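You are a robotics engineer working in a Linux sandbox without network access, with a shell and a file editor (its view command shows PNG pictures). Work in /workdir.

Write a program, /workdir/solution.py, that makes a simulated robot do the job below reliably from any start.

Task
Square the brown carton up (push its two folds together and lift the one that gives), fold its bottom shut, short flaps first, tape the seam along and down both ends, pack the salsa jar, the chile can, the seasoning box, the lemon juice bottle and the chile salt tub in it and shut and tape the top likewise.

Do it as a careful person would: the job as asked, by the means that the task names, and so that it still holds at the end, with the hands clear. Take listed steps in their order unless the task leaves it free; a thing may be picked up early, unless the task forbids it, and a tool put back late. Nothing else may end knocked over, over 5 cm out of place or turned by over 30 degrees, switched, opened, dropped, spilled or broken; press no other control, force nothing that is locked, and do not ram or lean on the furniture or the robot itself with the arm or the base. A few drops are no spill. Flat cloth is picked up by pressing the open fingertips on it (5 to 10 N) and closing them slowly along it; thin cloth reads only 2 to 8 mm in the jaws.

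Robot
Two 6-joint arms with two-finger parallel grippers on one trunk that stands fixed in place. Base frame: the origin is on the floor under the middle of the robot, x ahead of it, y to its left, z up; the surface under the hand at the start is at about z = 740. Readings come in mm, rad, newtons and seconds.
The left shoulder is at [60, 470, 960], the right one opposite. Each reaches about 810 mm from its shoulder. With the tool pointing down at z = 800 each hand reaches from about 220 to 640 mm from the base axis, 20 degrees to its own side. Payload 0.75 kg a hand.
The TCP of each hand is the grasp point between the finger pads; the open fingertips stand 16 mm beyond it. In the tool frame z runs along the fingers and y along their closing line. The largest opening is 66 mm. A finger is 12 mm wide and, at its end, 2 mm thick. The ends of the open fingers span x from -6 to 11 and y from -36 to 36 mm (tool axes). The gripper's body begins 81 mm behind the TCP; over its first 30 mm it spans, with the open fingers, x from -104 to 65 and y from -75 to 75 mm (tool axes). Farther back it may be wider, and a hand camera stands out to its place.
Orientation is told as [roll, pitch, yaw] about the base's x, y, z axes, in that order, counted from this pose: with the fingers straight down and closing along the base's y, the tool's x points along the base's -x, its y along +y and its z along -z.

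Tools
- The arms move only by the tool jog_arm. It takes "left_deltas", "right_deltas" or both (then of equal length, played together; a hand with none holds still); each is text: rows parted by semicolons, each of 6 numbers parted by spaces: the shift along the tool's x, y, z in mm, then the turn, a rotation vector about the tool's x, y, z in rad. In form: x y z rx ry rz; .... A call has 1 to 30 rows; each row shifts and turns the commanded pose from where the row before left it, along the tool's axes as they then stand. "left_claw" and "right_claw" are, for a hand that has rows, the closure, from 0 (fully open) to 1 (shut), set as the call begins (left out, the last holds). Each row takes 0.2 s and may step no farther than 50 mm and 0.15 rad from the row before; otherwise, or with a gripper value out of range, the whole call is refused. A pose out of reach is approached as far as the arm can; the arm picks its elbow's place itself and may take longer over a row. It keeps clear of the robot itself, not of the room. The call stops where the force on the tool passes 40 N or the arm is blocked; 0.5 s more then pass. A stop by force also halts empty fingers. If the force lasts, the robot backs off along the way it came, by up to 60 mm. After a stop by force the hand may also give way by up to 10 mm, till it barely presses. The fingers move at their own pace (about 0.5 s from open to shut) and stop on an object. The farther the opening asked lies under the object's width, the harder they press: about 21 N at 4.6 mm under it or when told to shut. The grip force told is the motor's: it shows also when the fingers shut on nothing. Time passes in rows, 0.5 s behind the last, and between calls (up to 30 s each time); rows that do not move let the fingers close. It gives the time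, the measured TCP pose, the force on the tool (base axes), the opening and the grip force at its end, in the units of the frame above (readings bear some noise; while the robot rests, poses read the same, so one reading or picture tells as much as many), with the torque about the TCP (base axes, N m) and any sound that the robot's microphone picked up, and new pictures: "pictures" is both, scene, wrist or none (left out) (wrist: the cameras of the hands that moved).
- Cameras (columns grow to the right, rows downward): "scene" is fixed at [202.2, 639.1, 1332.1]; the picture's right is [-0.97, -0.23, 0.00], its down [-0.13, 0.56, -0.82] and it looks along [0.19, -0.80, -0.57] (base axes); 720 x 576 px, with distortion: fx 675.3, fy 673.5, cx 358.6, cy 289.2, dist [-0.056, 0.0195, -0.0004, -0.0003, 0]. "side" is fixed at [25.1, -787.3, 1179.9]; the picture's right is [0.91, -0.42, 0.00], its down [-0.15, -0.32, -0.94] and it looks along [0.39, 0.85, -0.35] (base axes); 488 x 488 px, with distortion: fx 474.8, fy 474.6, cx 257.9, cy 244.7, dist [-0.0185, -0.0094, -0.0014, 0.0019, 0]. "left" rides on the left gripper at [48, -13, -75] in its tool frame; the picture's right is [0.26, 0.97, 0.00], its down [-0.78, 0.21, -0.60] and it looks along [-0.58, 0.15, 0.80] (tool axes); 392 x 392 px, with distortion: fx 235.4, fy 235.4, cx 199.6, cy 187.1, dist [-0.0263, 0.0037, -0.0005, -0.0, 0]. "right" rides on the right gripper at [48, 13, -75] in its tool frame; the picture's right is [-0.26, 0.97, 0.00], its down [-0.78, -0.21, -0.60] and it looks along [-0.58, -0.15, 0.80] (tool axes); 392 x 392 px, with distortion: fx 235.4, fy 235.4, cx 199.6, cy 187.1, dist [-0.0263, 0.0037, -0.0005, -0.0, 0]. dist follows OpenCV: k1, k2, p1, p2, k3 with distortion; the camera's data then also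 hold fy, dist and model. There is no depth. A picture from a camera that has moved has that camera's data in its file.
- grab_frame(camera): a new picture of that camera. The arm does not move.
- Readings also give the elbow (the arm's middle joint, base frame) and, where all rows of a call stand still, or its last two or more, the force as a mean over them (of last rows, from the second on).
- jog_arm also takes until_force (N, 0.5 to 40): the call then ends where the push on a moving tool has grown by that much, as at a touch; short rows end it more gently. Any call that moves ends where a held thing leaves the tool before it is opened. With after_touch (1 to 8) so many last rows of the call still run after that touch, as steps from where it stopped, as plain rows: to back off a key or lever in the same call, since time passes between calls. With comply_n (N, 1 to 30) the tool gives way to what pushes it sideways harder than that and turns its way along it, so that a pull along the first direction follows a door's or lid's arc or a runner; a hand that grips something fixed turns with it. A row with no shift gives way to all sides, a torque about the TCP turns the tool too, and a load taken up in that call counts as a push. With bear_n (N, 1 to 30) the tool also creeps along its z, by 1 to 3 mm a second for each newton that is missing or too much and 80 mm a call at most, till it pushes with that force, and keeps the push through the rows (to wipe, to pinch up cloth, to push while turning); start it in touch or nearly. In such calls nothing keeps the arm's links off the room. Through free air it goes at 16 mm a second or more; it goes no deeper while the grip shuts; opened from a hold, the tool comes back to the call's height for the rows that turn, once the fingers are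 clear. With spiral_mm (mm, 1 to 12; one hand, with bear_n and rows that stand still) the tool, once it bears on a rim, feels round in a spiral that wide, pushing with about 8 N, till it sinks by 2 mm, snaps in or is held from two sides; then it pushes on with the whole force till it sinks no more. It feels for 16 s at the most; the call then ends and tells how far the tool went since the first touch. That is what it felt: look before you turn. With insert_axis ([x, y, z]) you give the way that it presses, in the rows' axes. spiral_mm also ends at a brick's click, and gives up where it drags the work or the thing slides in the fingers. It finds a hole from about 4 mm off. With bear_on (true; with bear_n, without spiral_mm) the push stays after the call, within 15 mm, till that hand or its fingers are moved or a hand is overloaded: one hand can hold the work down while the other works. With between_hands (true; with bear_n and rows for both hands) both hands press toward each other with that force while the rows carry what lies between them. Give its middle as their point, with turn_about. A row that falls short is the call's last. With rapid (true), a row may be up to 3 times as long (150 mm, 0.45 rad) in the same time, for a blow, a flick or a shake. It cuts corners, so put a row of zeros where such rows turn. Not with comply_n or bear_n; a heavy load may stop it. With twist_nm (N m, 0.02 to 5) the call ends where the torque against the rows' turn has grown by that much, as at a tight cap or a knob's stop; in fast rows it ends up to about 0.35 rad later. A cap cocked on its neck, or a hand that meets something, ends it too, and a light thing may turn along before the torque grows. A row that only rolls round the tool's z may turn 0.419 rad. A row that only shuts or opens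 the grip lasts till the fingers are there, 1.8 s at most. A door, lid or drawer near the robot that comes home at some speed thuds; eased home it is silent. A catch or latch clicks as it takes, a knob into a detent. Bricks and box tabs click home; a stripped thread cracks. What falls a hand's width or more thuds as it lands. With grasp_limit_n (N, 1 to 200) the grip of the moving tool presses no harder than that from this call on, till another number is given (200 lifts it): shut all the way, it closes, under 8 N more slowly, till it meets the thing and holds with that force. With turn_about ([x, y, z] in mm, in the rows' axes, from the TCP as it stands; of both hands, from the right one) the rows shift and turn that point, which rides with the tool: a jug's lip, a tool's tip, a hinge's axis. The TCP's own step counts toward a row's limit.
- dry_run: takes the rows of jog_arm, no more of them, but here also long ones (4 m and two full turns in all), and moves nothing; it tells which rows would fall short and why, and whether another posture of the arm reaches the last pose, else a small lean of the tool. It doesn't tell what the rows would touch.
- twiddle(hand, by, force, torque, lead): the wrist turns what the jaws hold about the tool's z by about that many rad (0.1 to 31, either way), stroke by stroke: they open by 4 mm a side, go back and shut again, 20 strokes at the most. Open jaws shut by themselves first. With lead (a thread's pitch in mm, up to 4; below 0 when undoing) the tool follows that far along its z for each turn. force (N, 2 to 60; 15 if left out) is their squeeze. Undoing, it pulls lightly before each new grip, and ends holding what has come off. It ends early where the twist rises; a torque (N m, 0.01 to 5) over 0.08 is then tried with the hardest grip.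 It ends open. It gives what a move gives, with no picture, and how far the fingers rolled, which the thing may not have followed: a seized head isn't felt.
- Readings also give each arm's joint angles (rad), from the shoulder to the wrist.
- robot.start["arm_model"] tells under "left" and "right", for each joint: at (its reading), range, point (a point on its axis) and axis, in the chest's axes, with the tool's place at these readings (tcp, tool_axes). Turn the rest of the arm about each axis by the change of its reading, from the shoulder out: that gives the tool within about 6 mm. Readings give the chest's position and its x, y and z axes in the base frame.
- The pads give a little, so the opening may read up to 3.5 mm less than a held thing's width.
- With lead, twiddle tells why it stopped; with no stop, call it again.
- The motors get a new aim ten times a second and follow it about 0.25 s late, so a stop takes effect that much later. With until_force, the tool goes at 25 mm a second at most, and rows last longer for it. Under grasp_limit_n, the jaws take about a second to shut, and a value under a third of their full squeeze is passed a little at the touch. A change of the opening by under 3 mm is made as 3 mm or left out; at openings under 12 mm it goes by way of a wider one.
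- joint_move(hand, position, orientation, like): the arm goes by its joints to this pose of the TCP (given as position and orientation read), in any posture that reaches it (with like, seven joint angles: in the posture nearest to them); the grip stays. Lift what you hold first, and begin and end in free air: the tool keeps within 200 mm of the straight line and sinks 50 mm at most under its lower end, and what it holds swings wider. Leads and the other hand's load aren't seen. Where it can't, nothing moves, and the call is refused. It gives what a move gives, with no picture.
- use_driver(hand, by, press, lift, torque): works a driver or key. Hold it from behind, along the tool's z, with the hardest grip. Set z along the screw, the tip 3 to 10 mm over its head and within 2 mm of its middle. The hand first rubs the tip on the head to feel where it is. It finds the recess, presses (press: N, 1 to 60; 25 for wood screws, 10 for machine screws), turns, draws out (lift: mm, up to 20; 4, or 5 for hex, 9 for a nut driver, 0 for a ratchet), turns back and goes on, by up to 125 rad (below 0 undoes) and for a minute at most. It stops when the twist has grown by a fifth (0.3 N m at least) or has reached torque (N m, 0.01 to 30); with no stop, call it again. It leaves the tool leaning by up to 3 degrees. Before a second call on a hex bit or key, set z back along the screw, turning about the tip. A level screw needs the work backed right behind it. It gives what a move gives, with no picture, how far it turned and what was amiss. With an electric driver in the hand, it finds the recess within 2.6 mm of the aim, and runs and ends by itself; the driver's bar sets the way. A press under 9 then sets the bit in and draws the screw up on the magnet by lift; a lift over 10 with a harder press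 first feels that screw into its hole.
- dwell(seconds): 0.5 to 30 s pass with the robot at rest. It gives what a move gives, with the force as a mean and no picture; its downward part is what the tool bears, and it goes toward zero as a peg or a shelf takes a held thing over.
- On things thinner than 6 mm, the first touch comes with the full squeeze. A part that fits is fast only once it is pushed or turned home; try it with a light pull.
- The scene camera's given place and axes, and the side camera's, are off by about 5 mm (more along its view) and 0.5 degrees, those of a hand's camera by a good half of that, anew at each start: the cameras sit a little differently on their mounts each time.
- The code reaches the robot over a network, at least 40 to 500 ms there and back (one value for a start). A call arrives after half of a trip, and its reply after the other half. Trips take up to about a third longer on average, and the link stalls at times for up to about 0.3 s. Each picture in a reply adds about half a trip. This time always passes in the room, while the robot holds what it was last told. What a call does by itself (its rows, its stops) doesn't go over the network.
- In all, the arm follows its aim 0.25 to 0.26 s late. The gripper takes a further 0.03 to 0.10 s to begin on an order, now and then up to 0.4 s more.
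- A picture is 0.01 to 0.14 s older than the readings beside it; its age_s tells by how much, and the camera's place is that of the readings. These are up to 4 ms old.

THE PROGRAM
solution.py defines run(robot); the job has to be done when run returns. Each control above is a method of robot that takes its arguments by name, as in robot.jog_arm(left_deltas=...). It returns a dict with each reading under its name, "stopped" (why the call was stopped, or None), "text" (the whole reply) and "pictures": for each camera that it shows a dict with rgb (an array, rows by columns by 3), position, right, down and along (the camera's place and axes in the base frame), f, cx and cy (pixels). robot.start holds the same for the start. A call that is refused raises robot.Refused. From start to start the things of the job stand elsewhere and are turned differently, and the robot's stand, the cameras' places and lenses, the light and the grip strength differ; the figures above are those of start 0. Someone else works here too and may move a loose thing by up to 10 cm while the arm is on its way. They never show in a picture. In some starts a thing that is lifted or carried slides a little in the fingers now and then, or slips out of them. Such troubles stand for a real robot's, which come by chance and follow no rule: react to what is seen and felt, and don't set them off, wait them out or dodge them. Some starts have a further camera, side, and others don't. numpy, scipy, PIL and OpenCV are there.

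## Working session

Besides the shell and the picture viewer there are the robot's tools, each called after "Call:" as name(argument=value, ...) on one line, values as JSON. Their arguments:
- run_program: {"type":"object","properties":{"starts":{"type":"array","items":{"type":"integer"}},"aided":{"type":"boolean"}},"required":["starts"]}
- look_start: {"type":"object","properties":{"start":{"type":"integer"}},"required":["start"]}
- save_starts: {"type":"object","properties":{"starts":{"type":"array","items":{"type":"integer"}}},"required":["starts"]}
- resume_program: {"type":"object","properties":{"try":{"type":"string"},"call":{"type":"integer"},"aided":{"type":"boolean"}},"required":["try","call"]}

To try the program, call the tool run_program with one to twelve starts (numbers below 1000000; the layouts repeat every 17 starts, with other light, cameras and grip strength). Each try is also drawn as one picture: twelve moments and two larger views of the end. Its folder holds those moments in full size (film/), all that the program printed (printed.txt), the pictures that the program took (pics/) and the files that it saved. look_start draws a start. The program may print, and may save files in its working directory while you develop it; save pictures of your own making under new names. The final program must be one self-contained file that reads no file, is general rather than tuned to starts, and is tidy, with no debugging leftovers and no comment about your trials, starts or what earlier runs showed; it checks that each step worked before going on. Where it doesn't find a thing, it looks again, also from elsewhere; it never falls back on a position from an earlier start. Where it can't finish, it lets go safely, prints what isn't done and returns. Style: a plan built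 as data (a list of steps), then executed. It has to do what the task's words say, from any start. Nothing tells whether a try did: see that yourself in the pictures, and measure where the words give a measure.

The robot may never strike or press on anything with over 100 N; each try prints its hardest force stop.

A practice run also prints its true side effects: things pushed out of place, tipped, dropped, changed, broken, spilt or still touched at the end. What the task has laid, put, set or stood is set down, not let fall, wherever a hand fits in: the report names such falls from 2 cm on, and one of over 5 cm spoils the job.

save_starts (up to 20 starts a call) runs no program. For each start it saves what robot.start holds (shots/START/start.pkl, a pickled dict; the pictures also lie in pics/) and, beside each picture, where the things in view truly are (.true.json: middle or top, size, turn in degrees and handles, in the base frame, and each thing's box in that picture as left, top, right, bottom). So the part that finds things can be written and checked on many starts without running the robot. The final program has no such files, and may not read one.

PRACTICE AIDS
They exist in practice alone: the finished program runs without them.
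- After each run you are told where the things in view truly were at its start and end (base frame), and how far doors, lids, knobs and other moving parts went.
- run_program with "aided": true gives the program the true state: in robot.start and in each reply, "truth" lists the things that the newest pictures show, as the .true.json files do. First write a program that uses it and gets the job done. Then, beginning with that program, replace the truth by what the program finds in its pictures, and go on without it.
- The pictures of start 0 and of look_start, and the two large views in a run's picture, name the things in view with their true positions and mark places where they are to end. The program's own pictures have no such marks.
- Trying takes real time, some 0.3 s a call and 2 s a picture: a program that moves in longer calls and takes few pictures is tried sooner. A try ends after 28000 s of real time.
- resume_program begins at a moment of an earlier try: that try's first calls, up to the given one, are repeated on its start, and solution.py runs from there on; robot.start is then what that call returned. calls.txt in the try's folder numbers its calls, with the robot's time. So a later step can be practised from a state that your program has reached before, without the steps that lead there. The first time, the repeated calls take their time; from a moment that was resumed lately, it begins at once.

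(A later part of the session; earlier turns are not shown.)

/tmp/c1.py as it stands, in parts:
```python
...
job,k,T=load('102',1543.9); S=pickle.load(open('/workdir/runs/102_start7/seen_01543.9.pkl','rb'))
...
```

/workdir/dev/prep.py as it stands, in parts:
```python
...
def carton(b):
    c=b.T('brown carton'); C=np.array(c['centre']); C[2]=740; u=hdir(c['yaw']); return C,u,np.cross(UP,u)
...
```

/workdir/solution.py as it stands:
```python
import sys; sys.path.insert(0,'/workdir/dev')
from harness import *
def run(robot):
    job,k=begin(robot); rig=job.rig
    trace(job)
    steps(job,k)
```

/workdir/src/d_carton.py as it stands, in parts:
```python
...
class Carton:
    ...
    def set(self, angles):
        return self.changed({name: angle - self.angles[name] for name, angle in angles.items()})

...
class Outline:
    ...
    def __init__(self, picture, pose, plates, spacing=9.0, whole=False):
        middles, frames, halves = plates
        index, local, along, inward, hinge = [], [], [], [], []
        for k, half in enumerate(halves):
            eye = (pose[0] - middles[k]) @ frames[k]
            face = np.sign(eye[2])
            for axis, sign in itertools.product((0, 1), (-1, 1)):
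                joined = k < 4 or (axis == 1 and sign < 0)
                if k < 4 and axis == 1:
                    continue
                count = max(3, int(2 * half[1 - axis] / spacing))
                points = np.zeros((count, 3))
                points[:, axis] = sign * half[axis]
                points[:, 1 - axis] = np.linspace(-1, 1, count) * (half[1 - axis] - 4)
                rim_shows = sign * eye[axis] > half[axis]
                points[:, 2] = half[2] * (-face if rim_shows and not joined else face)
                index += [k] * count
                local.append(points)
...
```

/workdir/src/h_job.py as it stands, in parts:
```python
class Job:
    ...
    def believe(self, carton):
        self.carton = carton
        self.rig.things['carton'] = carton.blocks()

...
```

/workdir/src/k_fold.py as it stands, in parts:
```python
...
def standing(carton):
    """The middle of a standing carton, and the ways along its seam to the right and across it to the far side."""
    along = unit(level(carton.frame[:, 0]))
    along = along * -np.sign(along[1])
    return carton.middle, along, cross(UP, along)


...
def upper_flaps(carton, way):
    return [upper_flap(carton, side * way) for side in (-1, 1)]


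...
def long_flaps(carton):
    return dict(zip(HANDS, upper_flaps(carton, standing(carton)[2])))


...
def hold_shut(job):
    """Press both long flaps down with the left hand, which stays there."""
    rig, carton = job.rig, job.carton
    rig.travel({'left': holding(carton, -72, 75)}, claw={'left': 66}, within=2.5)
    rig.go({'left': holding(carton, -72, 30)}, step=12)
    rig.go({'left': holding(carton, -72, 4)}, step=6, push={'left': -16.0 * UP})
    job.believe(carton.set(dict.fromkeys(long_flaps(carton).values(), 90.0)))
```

View /tmp/m.png

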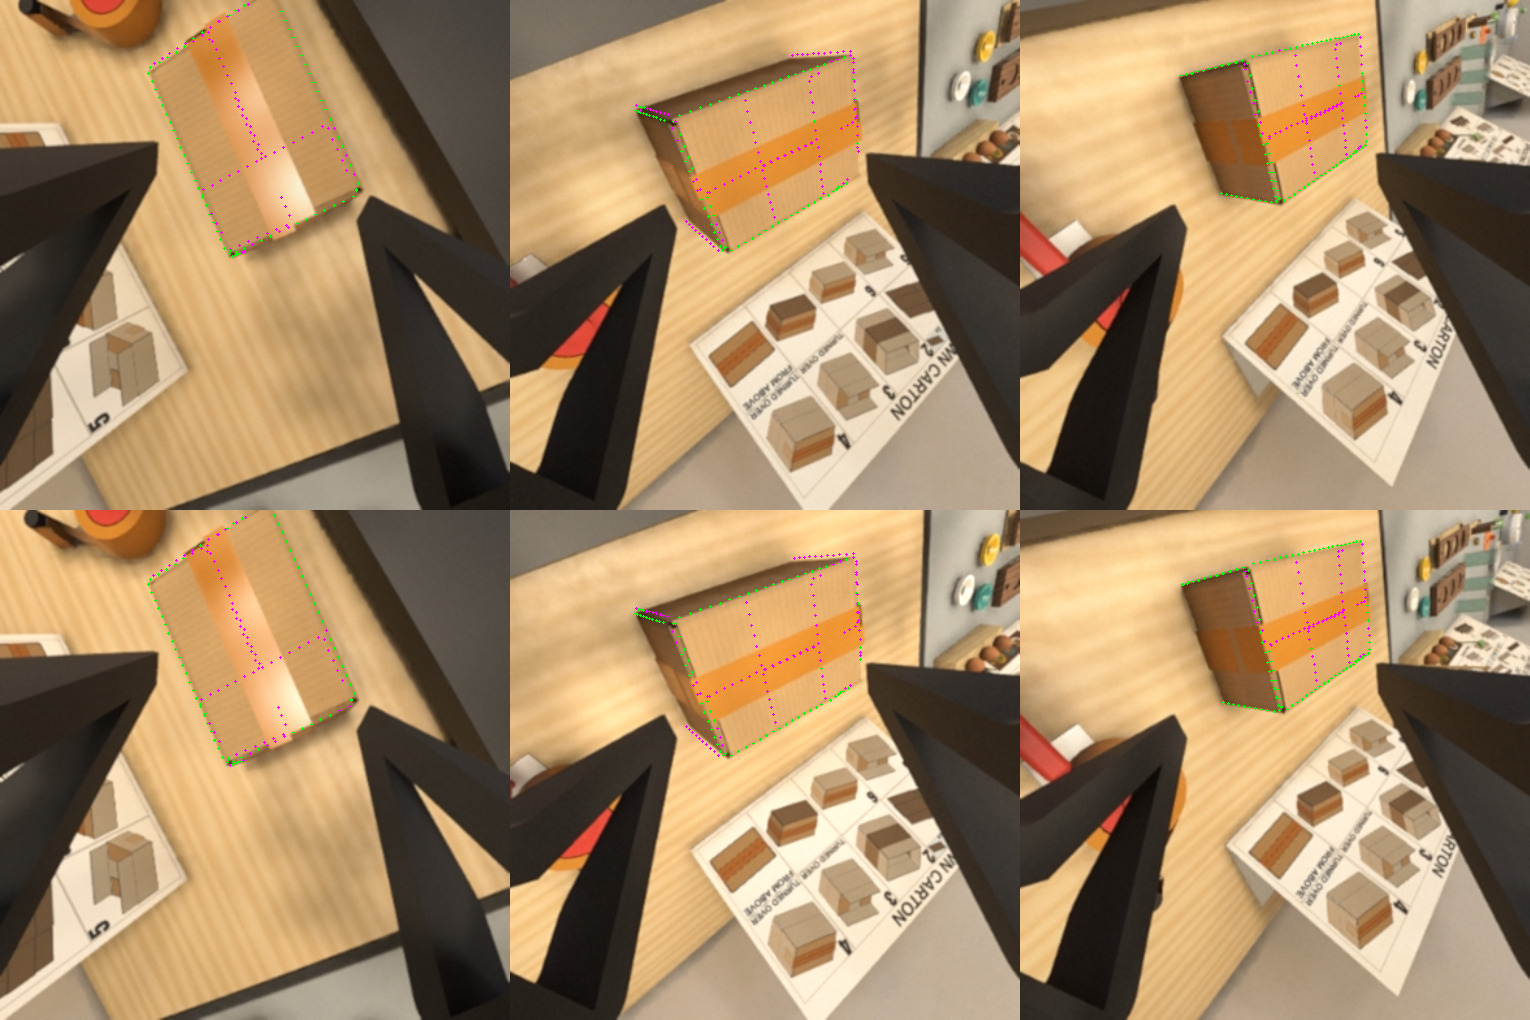

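```bash
cd /workdir && python3 - <<'E'
p='src/d_carton.py'; s=open(p).read()
s=s.replace("""            face = np.sign(eye[2])
""","""            face, shut = np.sign(eye[2]), k >= 4 and abs(frames[k][:, 2] @ frames[k % 4][:, 2]) < 0.01
""").replace("""                if k < 4 and axis == 1:
""","""                if axis == 1 and (k < 4 or shut and sign > 0):
""")
open(p,'w').write(s)
p='src/k_fold.py'; s=open(p).read()
s=s.replace("""    job.believe(carton.set(dict.fromkeys(long_flaps(carton).values(), 90.0)))""","""    shorts = {flap: max(carton.angles[flap], 91.0) for flap in upper_flaps(carton, standing(carton)[1])}
    job.believe(carton.set({**shorts, **dict.fromkeys(long_flaps(carton).values(), 90.0)}))""")
open(p,'w').write(s)
E
timeout 200 python3 /tmp/c1.py | tail -4; cat src/g_things.py src/i_carry.py src/n_pack.py
```

```text
[1193, 1193, 1196] 0.4960433179190944 [0.5 0.4 0.6] [121. 168. 154.] [309.9  -3.2 797. ] -95.71916211530545
0.5966016318473191 [0.6 0.5 0.7] [103. 134. 120.] [309.8  -3.  797. ] 88.20674085572409
[1541, 1541, 1543] 0.49689164083964155 [0.5 0.4 0.6] [123. 168. 154.] [309.9  -3.9 797. ] -95.79669297637994
0.5971438565015195 [0.6 0.5 0.7] [105. 133. 120.] [310.1  -3.7 797. ] 88.18338495093236
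def lathe(*rings, at=(0.0, 0.0)):
    """Points on rings, each given by its radius and height."""
    return np.array([[*at, z] + radius * heading(angle) for radius, z in rings for angle in range(0, 360, 15)])


class Thing:
    """A loose thing: coloured convex parts, from the lowest up, blocks to keep clear of, and the width and depth of its grip."""

    def __init__(self, name, parts, solids, grip, depth, period=0, mark=0):
        self.name, self.parts, self.solids, self.period, self.mark = name, parts, solids, period, mark
        self.grip, self.depth = grip, depth
        self.height = max(solid.middle[2] + solid.half[2] for solid in solids)
        self.foot, self.yaw = None, 0.0

    def blocks(self, foot=None, yaw=None):
        foot, frame = self.foot if foot is None else foot, about(2, rad(self.yaw if yaw is None else yaw))
        return [solid.moved(foot, frame) for solid in self.solids]

    def match(self, views, foot, yaw, reach, step):
        """The best place within reach of a guess, how well the colours fit there (up to 1) and how much was seen."""
        offsets = np.arange(-reach, reach + 0.01, step)
        shifts = np.stack(np.meshgrid(offsets, offsets, [0.0], indexing='ij'), -1)[:, :, 0]
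        parts = [foot + points @ about(2, rad(yaw)).T for _, points in self.parts]
        middle, total, seen = np.vstack(parts).mean(0), np.zeros(shifts.shape[:2]), 0.0
        for picture, pose, evidence in views:
            pixels, depth = picture.project(np.vstack(parts), pose)
            if depth.min() < 70 or not picture.shows(pixels, depth, 0).any():
                continue
            moves = picture.project(middle + shifts, pose)[0] - picture.project(middle, pose)[0]
            pad = int(min(np.abs(moves).max(), 150)) + 2
            low = np.maximum(np.floor(pixels.min(0)).astype(int) - 1, -pad)
            size = np.minimum(np.ceil(pixels.max(0)).astype(int) + 2, picture.size + pad) - low
            labels = np.zeros(size[::-1] * 2, np.uint8)
            for k, points in enumerate(parts):
                outline = np.rint(((picture.project(points, pose)[0] - low) * 2 + 0.5) * 16).astype(np.int32)
                cv2.fillConvexPoly(labels, cv2.convexHull(outline), k + 1, shift=4)
            weight, fits = depth.mean() / picture.focal[0], 0
            for k, colour in ((k, colour) for k, (colour, _) in enumerate(self.parts) if colour):
                mask = cv2.resize((labels == k + 1).astype(np.float32), None, fx=0.5, fy=0.5, interpolation=cv2.INTER_AREA)
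                fits = fits + cv2.matchTemplate(cut(evidence[colour], low - pad, size + 2 * pad), mask, cv2.TM_CCORR)
                seen += weight * (mask * cut(evidence['open'], low, size)).sum()
            total += weight * picture.sample(fits, moves + pad)
        best = np.unravel_index(total.argmax(), total.shape)
        return foot + shifts[best], total[best] / (seen + 250), seen

    def refine(self, views, foot, yaw, swing):
        """Place, yaw and score near a guess."""
        for reach, step, turns in ((30, 2.0, np.arange(-swing, swing + 1, 15)), (8, 1.0, (-8, -4, 0, 4, 8)), (3, 0.5, (-2, -1, 0, 1, 2))):
            found = [(*self.match(views, foot, yaw + by, reach, step), yaw + by) for by in (turns if self.period else [0])]
            foot, score, _, yaw = max(found, key=lambda one: one[1])
            if score < 0.15:
                break
        return foot, yaw, score

    def guesses(self, views, floor):
        """Places where the colour of the marking part shows."""
        (colour, points), places = self.parts[self.mark], []
        middle = (points.min(0) + points.max(0)) / 2
        for picture, pose, evidence in views:
            mask = cv2.morphologyEx((evidence[colour] > 0.5).astype(np.uint8), cv2.MORPH_CLOSE, np.ones((5, 5), np.uint8))
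            _, _, stats, centres = cv2.connectedComponentsWithStats(mask)
            for area, centre in zip(stats[1:, 4], centres[1:]):
                ray = picture.rays(centre, pose)[0]
                distance = (floor + middle[2] - pose[0][2]) / min(ray[2], -0.1)
                place, area = pose[0] + ray * distance - middle, area * (distance / picture.focal[0]) ** 2
                if 200 < area < 14000 and -100 < place[0] < 740 and abs(place[1]) < 480:
                    places.append(level(place) + floor * UP)
        places.sort(key=lambda place: -sum(norm(place - other) < 25 for other in places))
        return [place for k, place in enumerate(places) if all(norm(place - other) > 18 for other in places[:k])][:16]

    def find(self, views, floor=TABLE_Z, near=None, taken=(), enough=0.4):
        """Look for the thing in pictures, each with its pose, outside the blocks taken; tells whether it was found."""
        colours = {colour for colour, _ in self.parts if colour}
        views = [(picture, pose, {'open': np.float32(picture.blind == 0), **{colour: picture.evidence(colour) for colour in colours}})
                 for picture, pose in views]
        found = [] if near is None else [self.refine(views, near, self.yaw, 0)]
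        if not found or found[0][2] < enough + 0.15:
            found += [self.refine(views, place, 0.0, min(self.period / 2, 45 if self.period == 360 else 90))
                      for place in self.guesses(views, floor) if near is None or norm(place - near) < 150]
        found = [one for one in found if all(block.distance(one[0] + 20 * UP) > 8 for block in taken)]
        foot, yaw, self.score = max(found, key=lambda one: one[2], default=(None, 0, 0))
        if self.score > enough:
            self.foot, self.yaw = foot, yaw
        return self.score > enough


def cut(image, low, size):
    """A window of an image, with zeros beyond its borders."""
    return cv2.warpAffine(image, np.float32([[1, 0, -low[0]], [0, 1, -low[1]]]), (int(size[0]), int(size[1])), flags=cv2.INTER_NEAREST)


def can(radius, height, at=(0.0, 0.0)):
    return Block((*at, height / 2), (radius, radius, height / 2), rounding=radius)


def groceries():
    box = Block((0, 0, 39), (38, 17, 39))
    return [
        Thing('salsa jar', [('red', lathe((26, 1), (28, 6), (28, 56), (25, 66))), ('gold', lathe((25.5, 66), (25.5, 76)))], [can(28, 76)], 56, 9),
        Thing('chile can', [('green', lathe((27, 1), (27, 59))), ('grey', lathe((27, 59), (27, 60)))], [can(27, 60)], 54, 2),
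        Thing('seasoning box', [('blue', box.corners())], [box], 34, 7, 180),
        Thing('lemon juice bottle', [('yellow', lathe((20, 0), (21, 4), (21, 55), (10, 68))), ('green', lathe((9.5, 68), (9.5, 84)))], [can(21, 84)], 19, 0),
        Thing('chile salt tub', [('orange', lathe((20.5, 0), (20.5, 67))), ('black', lathe((21.5, 67), (21.5, 82)))], [can(21.5, 82)], 43, 6)]


def tape_gun():
    """The tape gun lying on its side; its x runs from the handle to the roller."""
    handle = Block((-89, -17, 29), (64, 10, 15))
    roll = (36.0, 8.5)
    parts = [('red', handle.corners()), (None, lathe((54, 2), (54, 53), at=roll)), ('red', lathe((38, 53), (38, 54), at=roll))]
    return Thing('tape gun', parts, [handle, can(54, 58, roll), Block((115, -35, 28), (40, 30, 28))], 20, 0, 360, 2)
def grasps(thing, foot, yaw, leans, tilt=0):
    """Poses that hold an upright thing from above. A lean above 0 has the camera low; a tilt has one finger low."""
    closings = (yaw + 90, yaw - 90) if thing.period else range(0, 360, 20)
    return [(foot + (thing.height - thing.depth) * UP - 16 * bool(thing.period) * heading(closing + 90),
             axes(mix(-UP, -heading(closing + 90), lean), y=heading(closing)) @ about(0, rad(tilt)))
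            for closing in closings for lean in leans]


def sighting(pose):
    """The pose short of a grasp from which the hand's camera sees the whole thing."""
    return shifted(raised(pose, 25.0), np.array([25.0, 0, -70, 0, 0.22, 0]))


def best_grasp(job, thing, hands=HANDS, leans=(-48, -40, -32, -22, -11, 0, 11, 22, 35, 48), tilts=((0,), (-9, 9), (-15, 15))):
    """The hand and pose that take a thing with the most room around, and that room; None if it is out of reach."""
    rig, found = job.rig, []
    hands = [hand for hand in hands if thing.foot[2] != LEDGE_Z or SIDE[hand] * thing.foot[1] < 60]
    for some in tilts:
        poses = [pose for tilt in some for pose in grasps(thing, thing.foot, thing.yaw, leans, tilt)]
        for hand, pose in itertools.product(hands, poses):
            if rig.posture(hand, pose, 0.15) is not None:
                room = rig.workable(hand, [sighting(pose), backed(pose, 48), pose, raised(pose, 60)], but=(thing.name, 'table', 'carton' if job.carton.angles['walls'] < 20 else ''), room=0.12)
                cost = 1.5 * rig.effort(hand, pose) + 20 * (1 + pose[1][2, 2]) + 4 * (SIDE[hand] * thing.foot[1] > 0)
                found += [] if room is None else [(min(room, 16) - cost, hand, pose, room)]
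        if found:
            return max(found, key=lambda one: one[0])[1:]
    return None


def pick(job, thing, choose):
    """Take a thing in the grasp that `choose` gives, looking at it last thing before. Returns the hand."""
    rig = job.rig
    for attempt in range(5):
        choice = choose()
        require(choice, f'the {thing.name} is out of reach')
        hand, pose = choice[:2]
        arm, before, yaw = job.arms[hand], thing.foot, thing.yaw
        if norm(job.arms[OTHER[hand]].pose[0] - pose[0]) < 300:
            job.rest(OTHER[hand])
        if not thing.find(job.views(job.look({hand: sighting(pose)})), before[2], near=before):
            job.seek(thing, before, before[2])
            continue
        job.note(thing)
        swing = wrap(thing.yaw - yaw, 180)
        if norm(thing.foot - before) > 12 or abs(swing) > 12:
            continue
        pose = pose[0] + thing.foot - before, about(2, rad(swing)) @ pose[1]
        rig.go({hand: backed(pose, 48)})
        rig.settle(hand, within=1.5)
        rig.go({hand: pose}, step=14)
        rig.claw({hand: 0}, rows=2)
        if abs(arm.gap - thing.grip + 2) < 7:
            place, frame = arm.pose
            frame = axes(cross(frame[:, 0], cross(UP, frame[:, 0]) * np.sign(frame[:, 1] @ cross(UP, frame[:, 0]))), x=frame[:, 0])
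            thing.hold = (thing.foot - place) @ frame, frame.T @ about(2, rad(thing.yaw))
            arm.carry([solid.moved(*thing.hold) for solid in thing.solids])
            del rig.things[thing.name]
            return hand
        rig.go({hand: pose}, {hand: pose}, {hand: backed(pose, 90)}, claw={hand: 66})
    raise Trouble(f'the {thing.name} could not be taken')


def carried_to(thing, foot, yaw):
    """The tool's pose that stands a held thing upright at a place."""
    frame = about(2, rad(yaw)) @ thing.hold[1].T
    return foot - frame @ thing.hold[0], frame


def holds(job, hand, thing):
    """Whether a hand still has a thing; if not, it is looked for where it fell."""
    arm = job.arms[hand]
    if arm.gap > thing.grip - 14:
        return True
    arm.carry([])
    job.rig.shift({hand: 40.0}, claw={hand: 66})
    under = level(arm.pose[0]) + TABLE_Z * UP
    job.seek(thing, under, LEDGE_Z)
    return False


def lifts(job, hand, thing):
    job.rig.shift({hand: 30.0}, step=12)
    return holds(job, hand, thing)


def put(job, hand, thing, foot, yaw, gap=66.0, away=None):
    """Set a held thing down from just above its place, and leave it."""
    rig, pose = job.rig, carried_to(thing, foot, yaw)
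    rig.go({hand: raised(pose, 14.0)}, step=22)
    rig.go({hand: pose}, step=5, push={hand: -2.0 * UP})
    rig.go({hand: pose}, claw={hand: gap})
    thing.foot, thing.yaw = foot, yaw
    job.arms[hand].carry([])
    rig.go({hand: away or backed(pose, 70)}, step=25)
    job.note(thing)


def parking_place(job, hand, thing):
    """A free place on the ledge beside the robot, and the yaw that a held thing is to have there."""
    rig, found = job.rig, []
    others = [other.foot for other in job.groceries.values() if other is not thing]
    for x, y, swing in itertools.product((105, 15, -75), range(190, 331, 35), range(-180, 180, 30)):
        foot = np.array([x, -SIDE[hand] * y, LEDGE_Z])
        pose = carried_to(thing, foot, thing.yaw + swing)
        if all(norm(level(foot - other)) > 88 for other in others) and rig.posture(hand, pose, 0.2) is not None:
            found.append((rig.effort(hand, pose) + abs(x - 105) / 200, foot, thing.yaw + swing, pose))
    for _, foot, yaw, pose in sorted(found, key=lambda one: one[0]):
        if (rig.workable(hand, [raised(pose, 30.0), pose, backed(pose, 70)], but=('ledge',), room=0.15) or 0) > 12:
            return foot, yaw
    raise Trouble(f'there is no room to put the {thing.name} aside')


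def work_space(job):
    """Blocks that the carton and the hands will pass through."""
    start, end = job.carton, flat_carton(job.site + 70 * heading(-90), -90)
    sweep = [Block(start.middle + (end.middle - start.middle) * k, (190, 140, 50),
                   about(2, rad(-90 + (1 - k) * wrap(bearing(start.frame[:, 0]) + 90)))) for k in np.linspace(0, 1, 5)]
    return sweep + [Block(job.site + [0, -60, 0], (140, 280, 100)), Block(job.site + [160, 0, 0], (85, 95, 100))]


def park(job, thing):
    """Try to put a thing on the ledge."""
    hand = pick(job, thing, lambda: best_grasp(job, thing))
    if lifts(job, hand, thing):
        foot, yaw = parking_place(job, hand, thing)
        job.rig.travel({hand: raised(carried_to(thing, foot, yaw), 30.0)}, pace=0.85)
        if holds(job, hand, thing):
            put(job, hand, thing, foot, yaw)


def clear_table(job):
    """Put the groceries that stand in the way on the ledge."""
    space = work_space(job)
    for attempt in range(9):
        options = {thing: best_grasp(job, thing) for thing in job.groceries.values() if thing.foot[2] == TABLE_Z
                   and min(block.distance(part.skin(12)).min() for block in space for part in thing.blocks()) < 0}
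        if not options:
            return
        park(job, max(options, key=lambda one: min(options[one][2], 14) - one.foot[0] / 200 if options[one] else -99))
    raise Trouble('the table could not be cleared')
FLOOR_Z = TABLE_Z + 2 * CARD
SLOTS = {'salsa jar': (45, 38, 'chile can'), 'chile can': (45, 39, 'salsa jar'), 'seasoning box': (0, -24, 'seasoning box'),
         'lemon juice bottle': (58, -39, 'chile salt tub'), 'chile salt tub': (56, -39, 'lemon juice bottle')}


def spread_flaps(job):
    """Bend the short top flaps outward, so that a hand fits between them."""
    rig, shut = job.rig, dict.fromkeys(HANDS, 0)
    for attempt in range(3):
        carton = job.carton
        flaps = upper_flaps(carton, standing(carton)[1])
        way = [(30, 52), (0, 55), (-28, 47), (-48, 26), (-56, 2), (-52, -16), (-58, 20), (-45, 100)]
        rig.travel(tucking(carton, 30, 100, 25, 0), claw=shut, within=4)
        rig.go(*[tucking(carton, *point, 25, 0) for point in way], step=11)
        job.believe(carton.set(dict.fromkeys(flaps, -50.0)))
        job.observe(dict.fromkeys(flaps, (-80, 8)))
        if max(job.carton.angles[flap] for flap in flaps) < -36:
            return
    raise Trouble('the top flaps do not stay spread')


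def slot(job, thing):
    """Where a thing is to stand in the carton, and its yaw. Of two that share a row, each takes its own side."""
    (middle, along, far), (at, across, partner) = standing(job.carton), SLOTS[thing.name]
    other = job.groceries[partner].foot
    side = np.sign((middle if other[2] == FLOOR_Z else thing.foot) @ along - other @ along)
    return level(middle + side * at * along + across * far) + FLOOR_Z * UP, bearing(far)


def entering(job, hand, pose, foot):
    """The way of a hand in over the end of the carton and down to the pose that sets a thing on its foot."""
    middle, along, far = standing(job.carton)
    inward = far * ((middle - foot) @ far)
    return [raised(pose, level(middle - foot) + 95 * SIDE[hand] * along - 0.5 * inward + 165 * UP),
            raised(pose, 0.1 * inward + 100 * UP), pose]


def best_entry(job, hand, thing, foot, poses):
    """Of some poses that set a thing in the carton: the merit, the room around the hand and the index of the best."""
    rig, found = job.rig, [(-99.0, -99.0, 0)]
    blocks = [Block(block.middle + 15 * block.frame[:, 2], block.half + 15 * UP, block.frame) for block in job.carton.blocks()]
    blocks += [other.blocks()[0] for other in job.groceries.values() if other.foot[2] == FLOOR_Z and other is not thing]
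    points = hand_points(hand, thing.grip + 8)
    for k, pose in enumerate(poses):
        q = rig.posture(hand, pose, 0.15)
        room = -99 if q is None else min(block.distance(pose[0] + points @ pose[1].T).min() for block in blocks)
        if room > -4 and rig.workable(hand, entering(job, hand, pose, foot), room=0.1):
            found.append((min(room, 14) - 1.5 * abs(q[5] - q[0]), room, k))
    return max(found)


def packing_grasp(job, thing):
    """The hand and pose that take a thing so that it can be set in its slot, or None."""
    (foot, yaw), found = slot(job, thing), []
    for hand, lean in itertools.product(HANDS, (21, 24, 27, 29, 32)):
        merit, room, _ = best_entry(job, hand, thing, foot, grasps(thing, foot, yaw, [lean]))
        option = best_grasp(job, thing, [hand], [lean], [(0,)]) if room > -4 else None
        if option and option[2] > 4:
            found.append((merit + min(option[2], 10), *option[:2]))
    return max(found, key=lambda one: one[0])[1:] if found else None


def pack(job, name):
    """Set a grocery upright in its slot in the carton."""
    rig, thing = job.rig, job.groceries[name]
    for attempt in range(6):
        if packing_grasp(job, thing) is None:
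            park(job, thing)
            continue
        hand = pick(job, thing, lambda: packing_grasp(job, thing))
        if not lifts(job, hand, thing):
            continue
        foot, yaw = slot(job, thing)
        swings = range(0, 360, 180 if thing.period else 10)
        _, room, best = best_entry(job, hand, thing, foot, [carried_to(thing, foot, yaw + swing) for swing in swings])
        print('room', room, swings[best])
        watcher = OTHER[hand]
        rig.travel({watcher: job.viewpoint(watcher, job.carton.middle, 330)}, claw={watcher: 66})
        rig.travel({hand: entering(job, hand, carried_to(thing, foot, yaw + swings[best]), foot)[0]}, pace=0.85)
        if not holds(job, hand, thing):
            continue
        job.observe(hands=[watcher], distances=(330, 380))
        foot, yaw = slot(job, thing)
        way = entering(job, hand, carried_to(thing, foot, yaw + swings[best]), foot)
        rig.go(*[{hand: pose} for pose in way[:2]], step=22)
        rig.settle(hand, within=1.5)
        put(job, hand, thing, foot, yaw + swings[best], thing.grip + 8, way[1])
        job.rest(watcher)
        pictures = job.look({hand: job.viewpoint(hand, foot + 60 * UP, 240, (60, 90, 120, 150), (80,))})
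        print('found', thing.find(job.views(pictures), FLOOR_Z, near=foot), thing.score, thing.foot - foot)
        job.note(thing)
        return
    raise Trouble(f'the {name} could not be packed')
```

```bash
cd /workdir && cat src/j_square.py; cat dev/build.py
```

```text
def front_wall(carton):
    """The middle of the lying carton's lowest wall, on the table, and the ways to its right fold and its far flaps."""
    along = unit(level(carton.frame[:, 0]))
    return level(carton.plates()[0][0]) + TABLE_Z * UP, along, cross(UP, along)


def leaning(toward, lean, x):
    """Tool axes whose fingers point down and so many degrees toward a side."""
    return axes(mix(-UP, toward, lean), x=x)


def pressing(middle, along, height):
    """Both hands' shut fingertips on the flat carton, where it lies on the table."""
    return {hand: tip_at(middle + at * along + height * UP, leaning(-SIDE[hand] * along, 25, -cross(UP, along)))
            for hand, at in (('left', -70), ('right', 90))}


def straighten(job):
    """Slide the flat carton, under two fingertips, to where both hands can work on it."""
    rig = job.rig
    for attempt in range(4):
        job.observe(reach=12)
        middle, along, _ = front_wall(job.carton)
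        swing = wrap(-90 - bearing(along))
        if abs(middle[0] - job.site[0] - 3) < 9 + attempt and abs(middle[1] - job.site[1]) < 18 and abs(swing) < 4 + attempt:
            return
        rig.travel(pressing(middle, along, 40), claw=dict.fromkeys(HANDS, 0))
        down = dict.fromkeys(HANDS, -7.0 * UP)
        rig.go(pressing(middle, along, 10), step=10, push=down)
        grip = {hand: job.arms[hand].tip() for hand in HANDS}
        way = [pressing(middle + (job.site - middle) * k, heading(bearing(along) + swing * k), 10) for k in (0.33, 0.67, 1)]
        rig.go(*way, step=14, swing=0.07, push=down)
        tips = {hand: job.arms[hand].tip() for hand in HANDS}
        rig.go({hand: raised(job.arms[hand].pose, 2.0) for hand in HANDS})
        rig.shift(dict.fromkeys(HANDS, 50.0))
        turned = wrap(bearing(tips['right'] - tips['left']) - bearing(grip['right'] - grip['left']))
        centre = sum(tips.values()) / 2 + about(2, rad(turned)) @ (job.carton.middle - sum(grip.values()) / 2)
        job.believe(flat_carton(centre, bearing(along) + turned))
    raise Trouble('the flat carton could not be slid into place')


def hold_lower_flap(job):
    """Press the left fingertips on the narrow strip by which the lower far flap sticks out under the upper one."""
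    rig, arm = job.rig, job.arms['left']
    middle, along, far = front_wall(job.carton)
    frame = turn(rad(-25) * far) @ leaning(-far, 29, -along)
    edge = -2.0 * np.sign(frame[:, 1] @ far)

    def probe(out):
        """Where the fingertips come down, as a distance from the wall's middle and a height."""
        point = middle + 12 * along + out * far
        rig.go({'left': tip_at(point + 22 * UP, frame, edge)}, step=10)
        rig.go({'left': tip_at(point + 5 * UP, frame, edge)}, step=5, push={'left': -5.0 * UP})
        return (arm.tip(edge) - middle) @ far, arm.tip(edge)[2]

    rig.travel({'left': tip_at(middle + 12 * along + 106 * far + 45 * UP, frame, edge)}, claw={'left': 0})
    (inside, top), outside, aim = probe(110), 135.0, 121.5
    astray = np.clip(inside - 110, -3, 3)
    for attempt in range(9):
        out, height = probe(aim - astray)
        astray += 0.7 * (out - aim)
        if 4 < top - height < 10:
            rig.go({'left': arm.pose}, step=2, push={'left': -15.0 * UP})
            return
        inside, outside = (max(inside, out), outside) if top - height <= 4 else (inside, min(outside, out))
        aim = np.clip((inside + outside) / 2, min(outside - 3, 121.5), max(inside + 3, 121.5))
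    raise Trouble('the lower flap could not be held')


def lifting(crease, along, angle, radius, height=4.0):
    """The right hand's lower finger at the right wall's outer fold, as the wall stands at an angle."""
    point = crease + height * UP + radius * mix(along, UP, angle)
    return {'right': tip_at(point, leaning(-along, 25, -cross(UP, along)), -34)}


def start_fold(job):
    """Hold the flat carton down and lift its right fold until it keeps a gap."""
    rig = job.rig
    for attempt in range(4):
        middle, along, far = front_wall(job.carton)
        crease = middle + 105 * along + 35 * far
        rig.travel(lifting(crease, along, 0, 154, 40), claw={'right': 66})
        hold_lower_flap(job)
        rig.go(lifting(crease, along, 0, 154, 6), step=15)
        rig.settle('right')
        rig.go(lifting(crease, along, 0, 148, 2), lifting(crease, along, 0, 127, 2), step=5)
        rig.go(*[lifting(crease, along, angle, 122) for angle in (8, 16, 26, 36, 44)], step=6)
        rig.go(lifting(crease, along, 30, 136), lifting(crease, along, 12, 140), lifting(crease, along, 12, 170), step=10)
        rig.shift({'left': 30 * far + 50 * UP, 'right': 60 * UP})
        job.believe(job.carton.set({'walls': 12.0}))
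        job.observe({'walls': (2, 32)})
        if job.carton.angles['walls'] > 7.5:
            return
    raise Trouble('the carton could not be started')


def pushing(crease, along, angle):
    """The right hand's shut fingers against the right wall, just under its outer fold, as it stands at an angle."""
    point = crease + SHORT * mix(along, UP, angle) - 6 * along - (9 + angle / 10) * UP
    return {'right': tip_at(point, leaning(-along, 22, -cross(UP, along)))}


def between_folds(job, contact, gap):
    """Set the left fingertips down as a stop for the left fold, and bring the right hand to the right one.

    Returns where the right wall's lower crease lies once the carton has slid to the stop.
    """
    rig, (middle, along, _) = job.rig, front_wall(job.carton)
    stop = tip_at(middle - 120 * along + 5 * UP, leaning(along, 42, -along))
    ready = raised(contact(middle + 105 * along)['right'], 34 * along)
    rig.travel({'left': raised(stop, 45.0), 'right': raised(ready, 8 * along + 30 * UP)}, claw={'left': 66, 'right': gap})
    rig.go({'left': stop, 'right': ready}, step=12, push={'left': -6.0 * UP})
    crease = middle + ((job.arms['left'].tip() - middle) @ along + 215) * along
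    rig.go(contact(crease), step=6)
    return crease


def push_folds(job):
    """Push the two folds together, the right one rising, until the walls are square; they spring half way back."""
    rig = job.rig
    for attempt in range(3):
        along, begin = front_wall(job.carton)[1], max(job.carton.angles['walls'], 10.0)
        crease = between_folds(job, lambda crease: pushing(crease, along, begin), 0)
        rig.go(*[pushing(crease, along, angle) for angle in [*np.arange(begin + 8, 88, 10), 93]], step=10)
        rig.go(*[pushing(crease + 6 * along, along, angle) for angle in (80, 65, 50)], pushing(crease + 50 * along, along, 50), step=14)
        rig.shift({'left': 50 * UP - 20 * along})
        job.believe(job.carton.set({'walls': 46.0}).changed(dict(zip('xy', -6 * along))))
        job.observe({'walls': (4, 70)})
        if job.carton.angles['walls'] > 36:
            return
    raise Trouble('the carton does not open')


def square_up(job):
    """Bend the walls well past square, so that they stay square."""
    rig = job.rig
    for attempt in range(3):
        along, begin = front_wall(job.carton)[1], job.carton.angles['walls']
        crease = between_folds(job, lambda crease: lifting(crease, along, begin, 125), 66)
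        rig.go(*[lifting(crease, along, angle, 123) for angle in np.arange(begin + 8, 95, 10)], lifting(crease, along, 100, 122), step=10)
        down = {'right': -10.0 * UP}
        rig.go(lifting(crease, along, 108, 119), step=5, push={'left': -6.0 * UP, **down})
        stop = job.arms['left'].target
        rig.go({'left': raised(stop, 30 * UP - 60 * along)}, {'left': raised(stop, 170 * UP - 130 * along)})
        rig.go(lifting(crease, along, 120, 112), lifting(crease, along, 136, 107), step=10, push=down)
        rig.go(lifting(crease, along, 120, 114), lifting(crease, along, 90, 122), step=12)
        rig.shift({'right': 70 * along + 20 * UP}, step=20)
        job.believe(job.carton.set({'walls': 79.0}).changed(dict(zip('xy', -6 * along))))
        job.observe({'walls': (40, 100)})
        if job.carton.angles['walls'] > 70:
            return
    raise Trouble('the carton does not stay square')
import glob
def text(): return '\n\n'.join(open(f).read() for f in sorted(glob.glob('/workdir/src/*.py')))
if __name__=='__main__': open('/workdir/solution.py','w').write(text())
```

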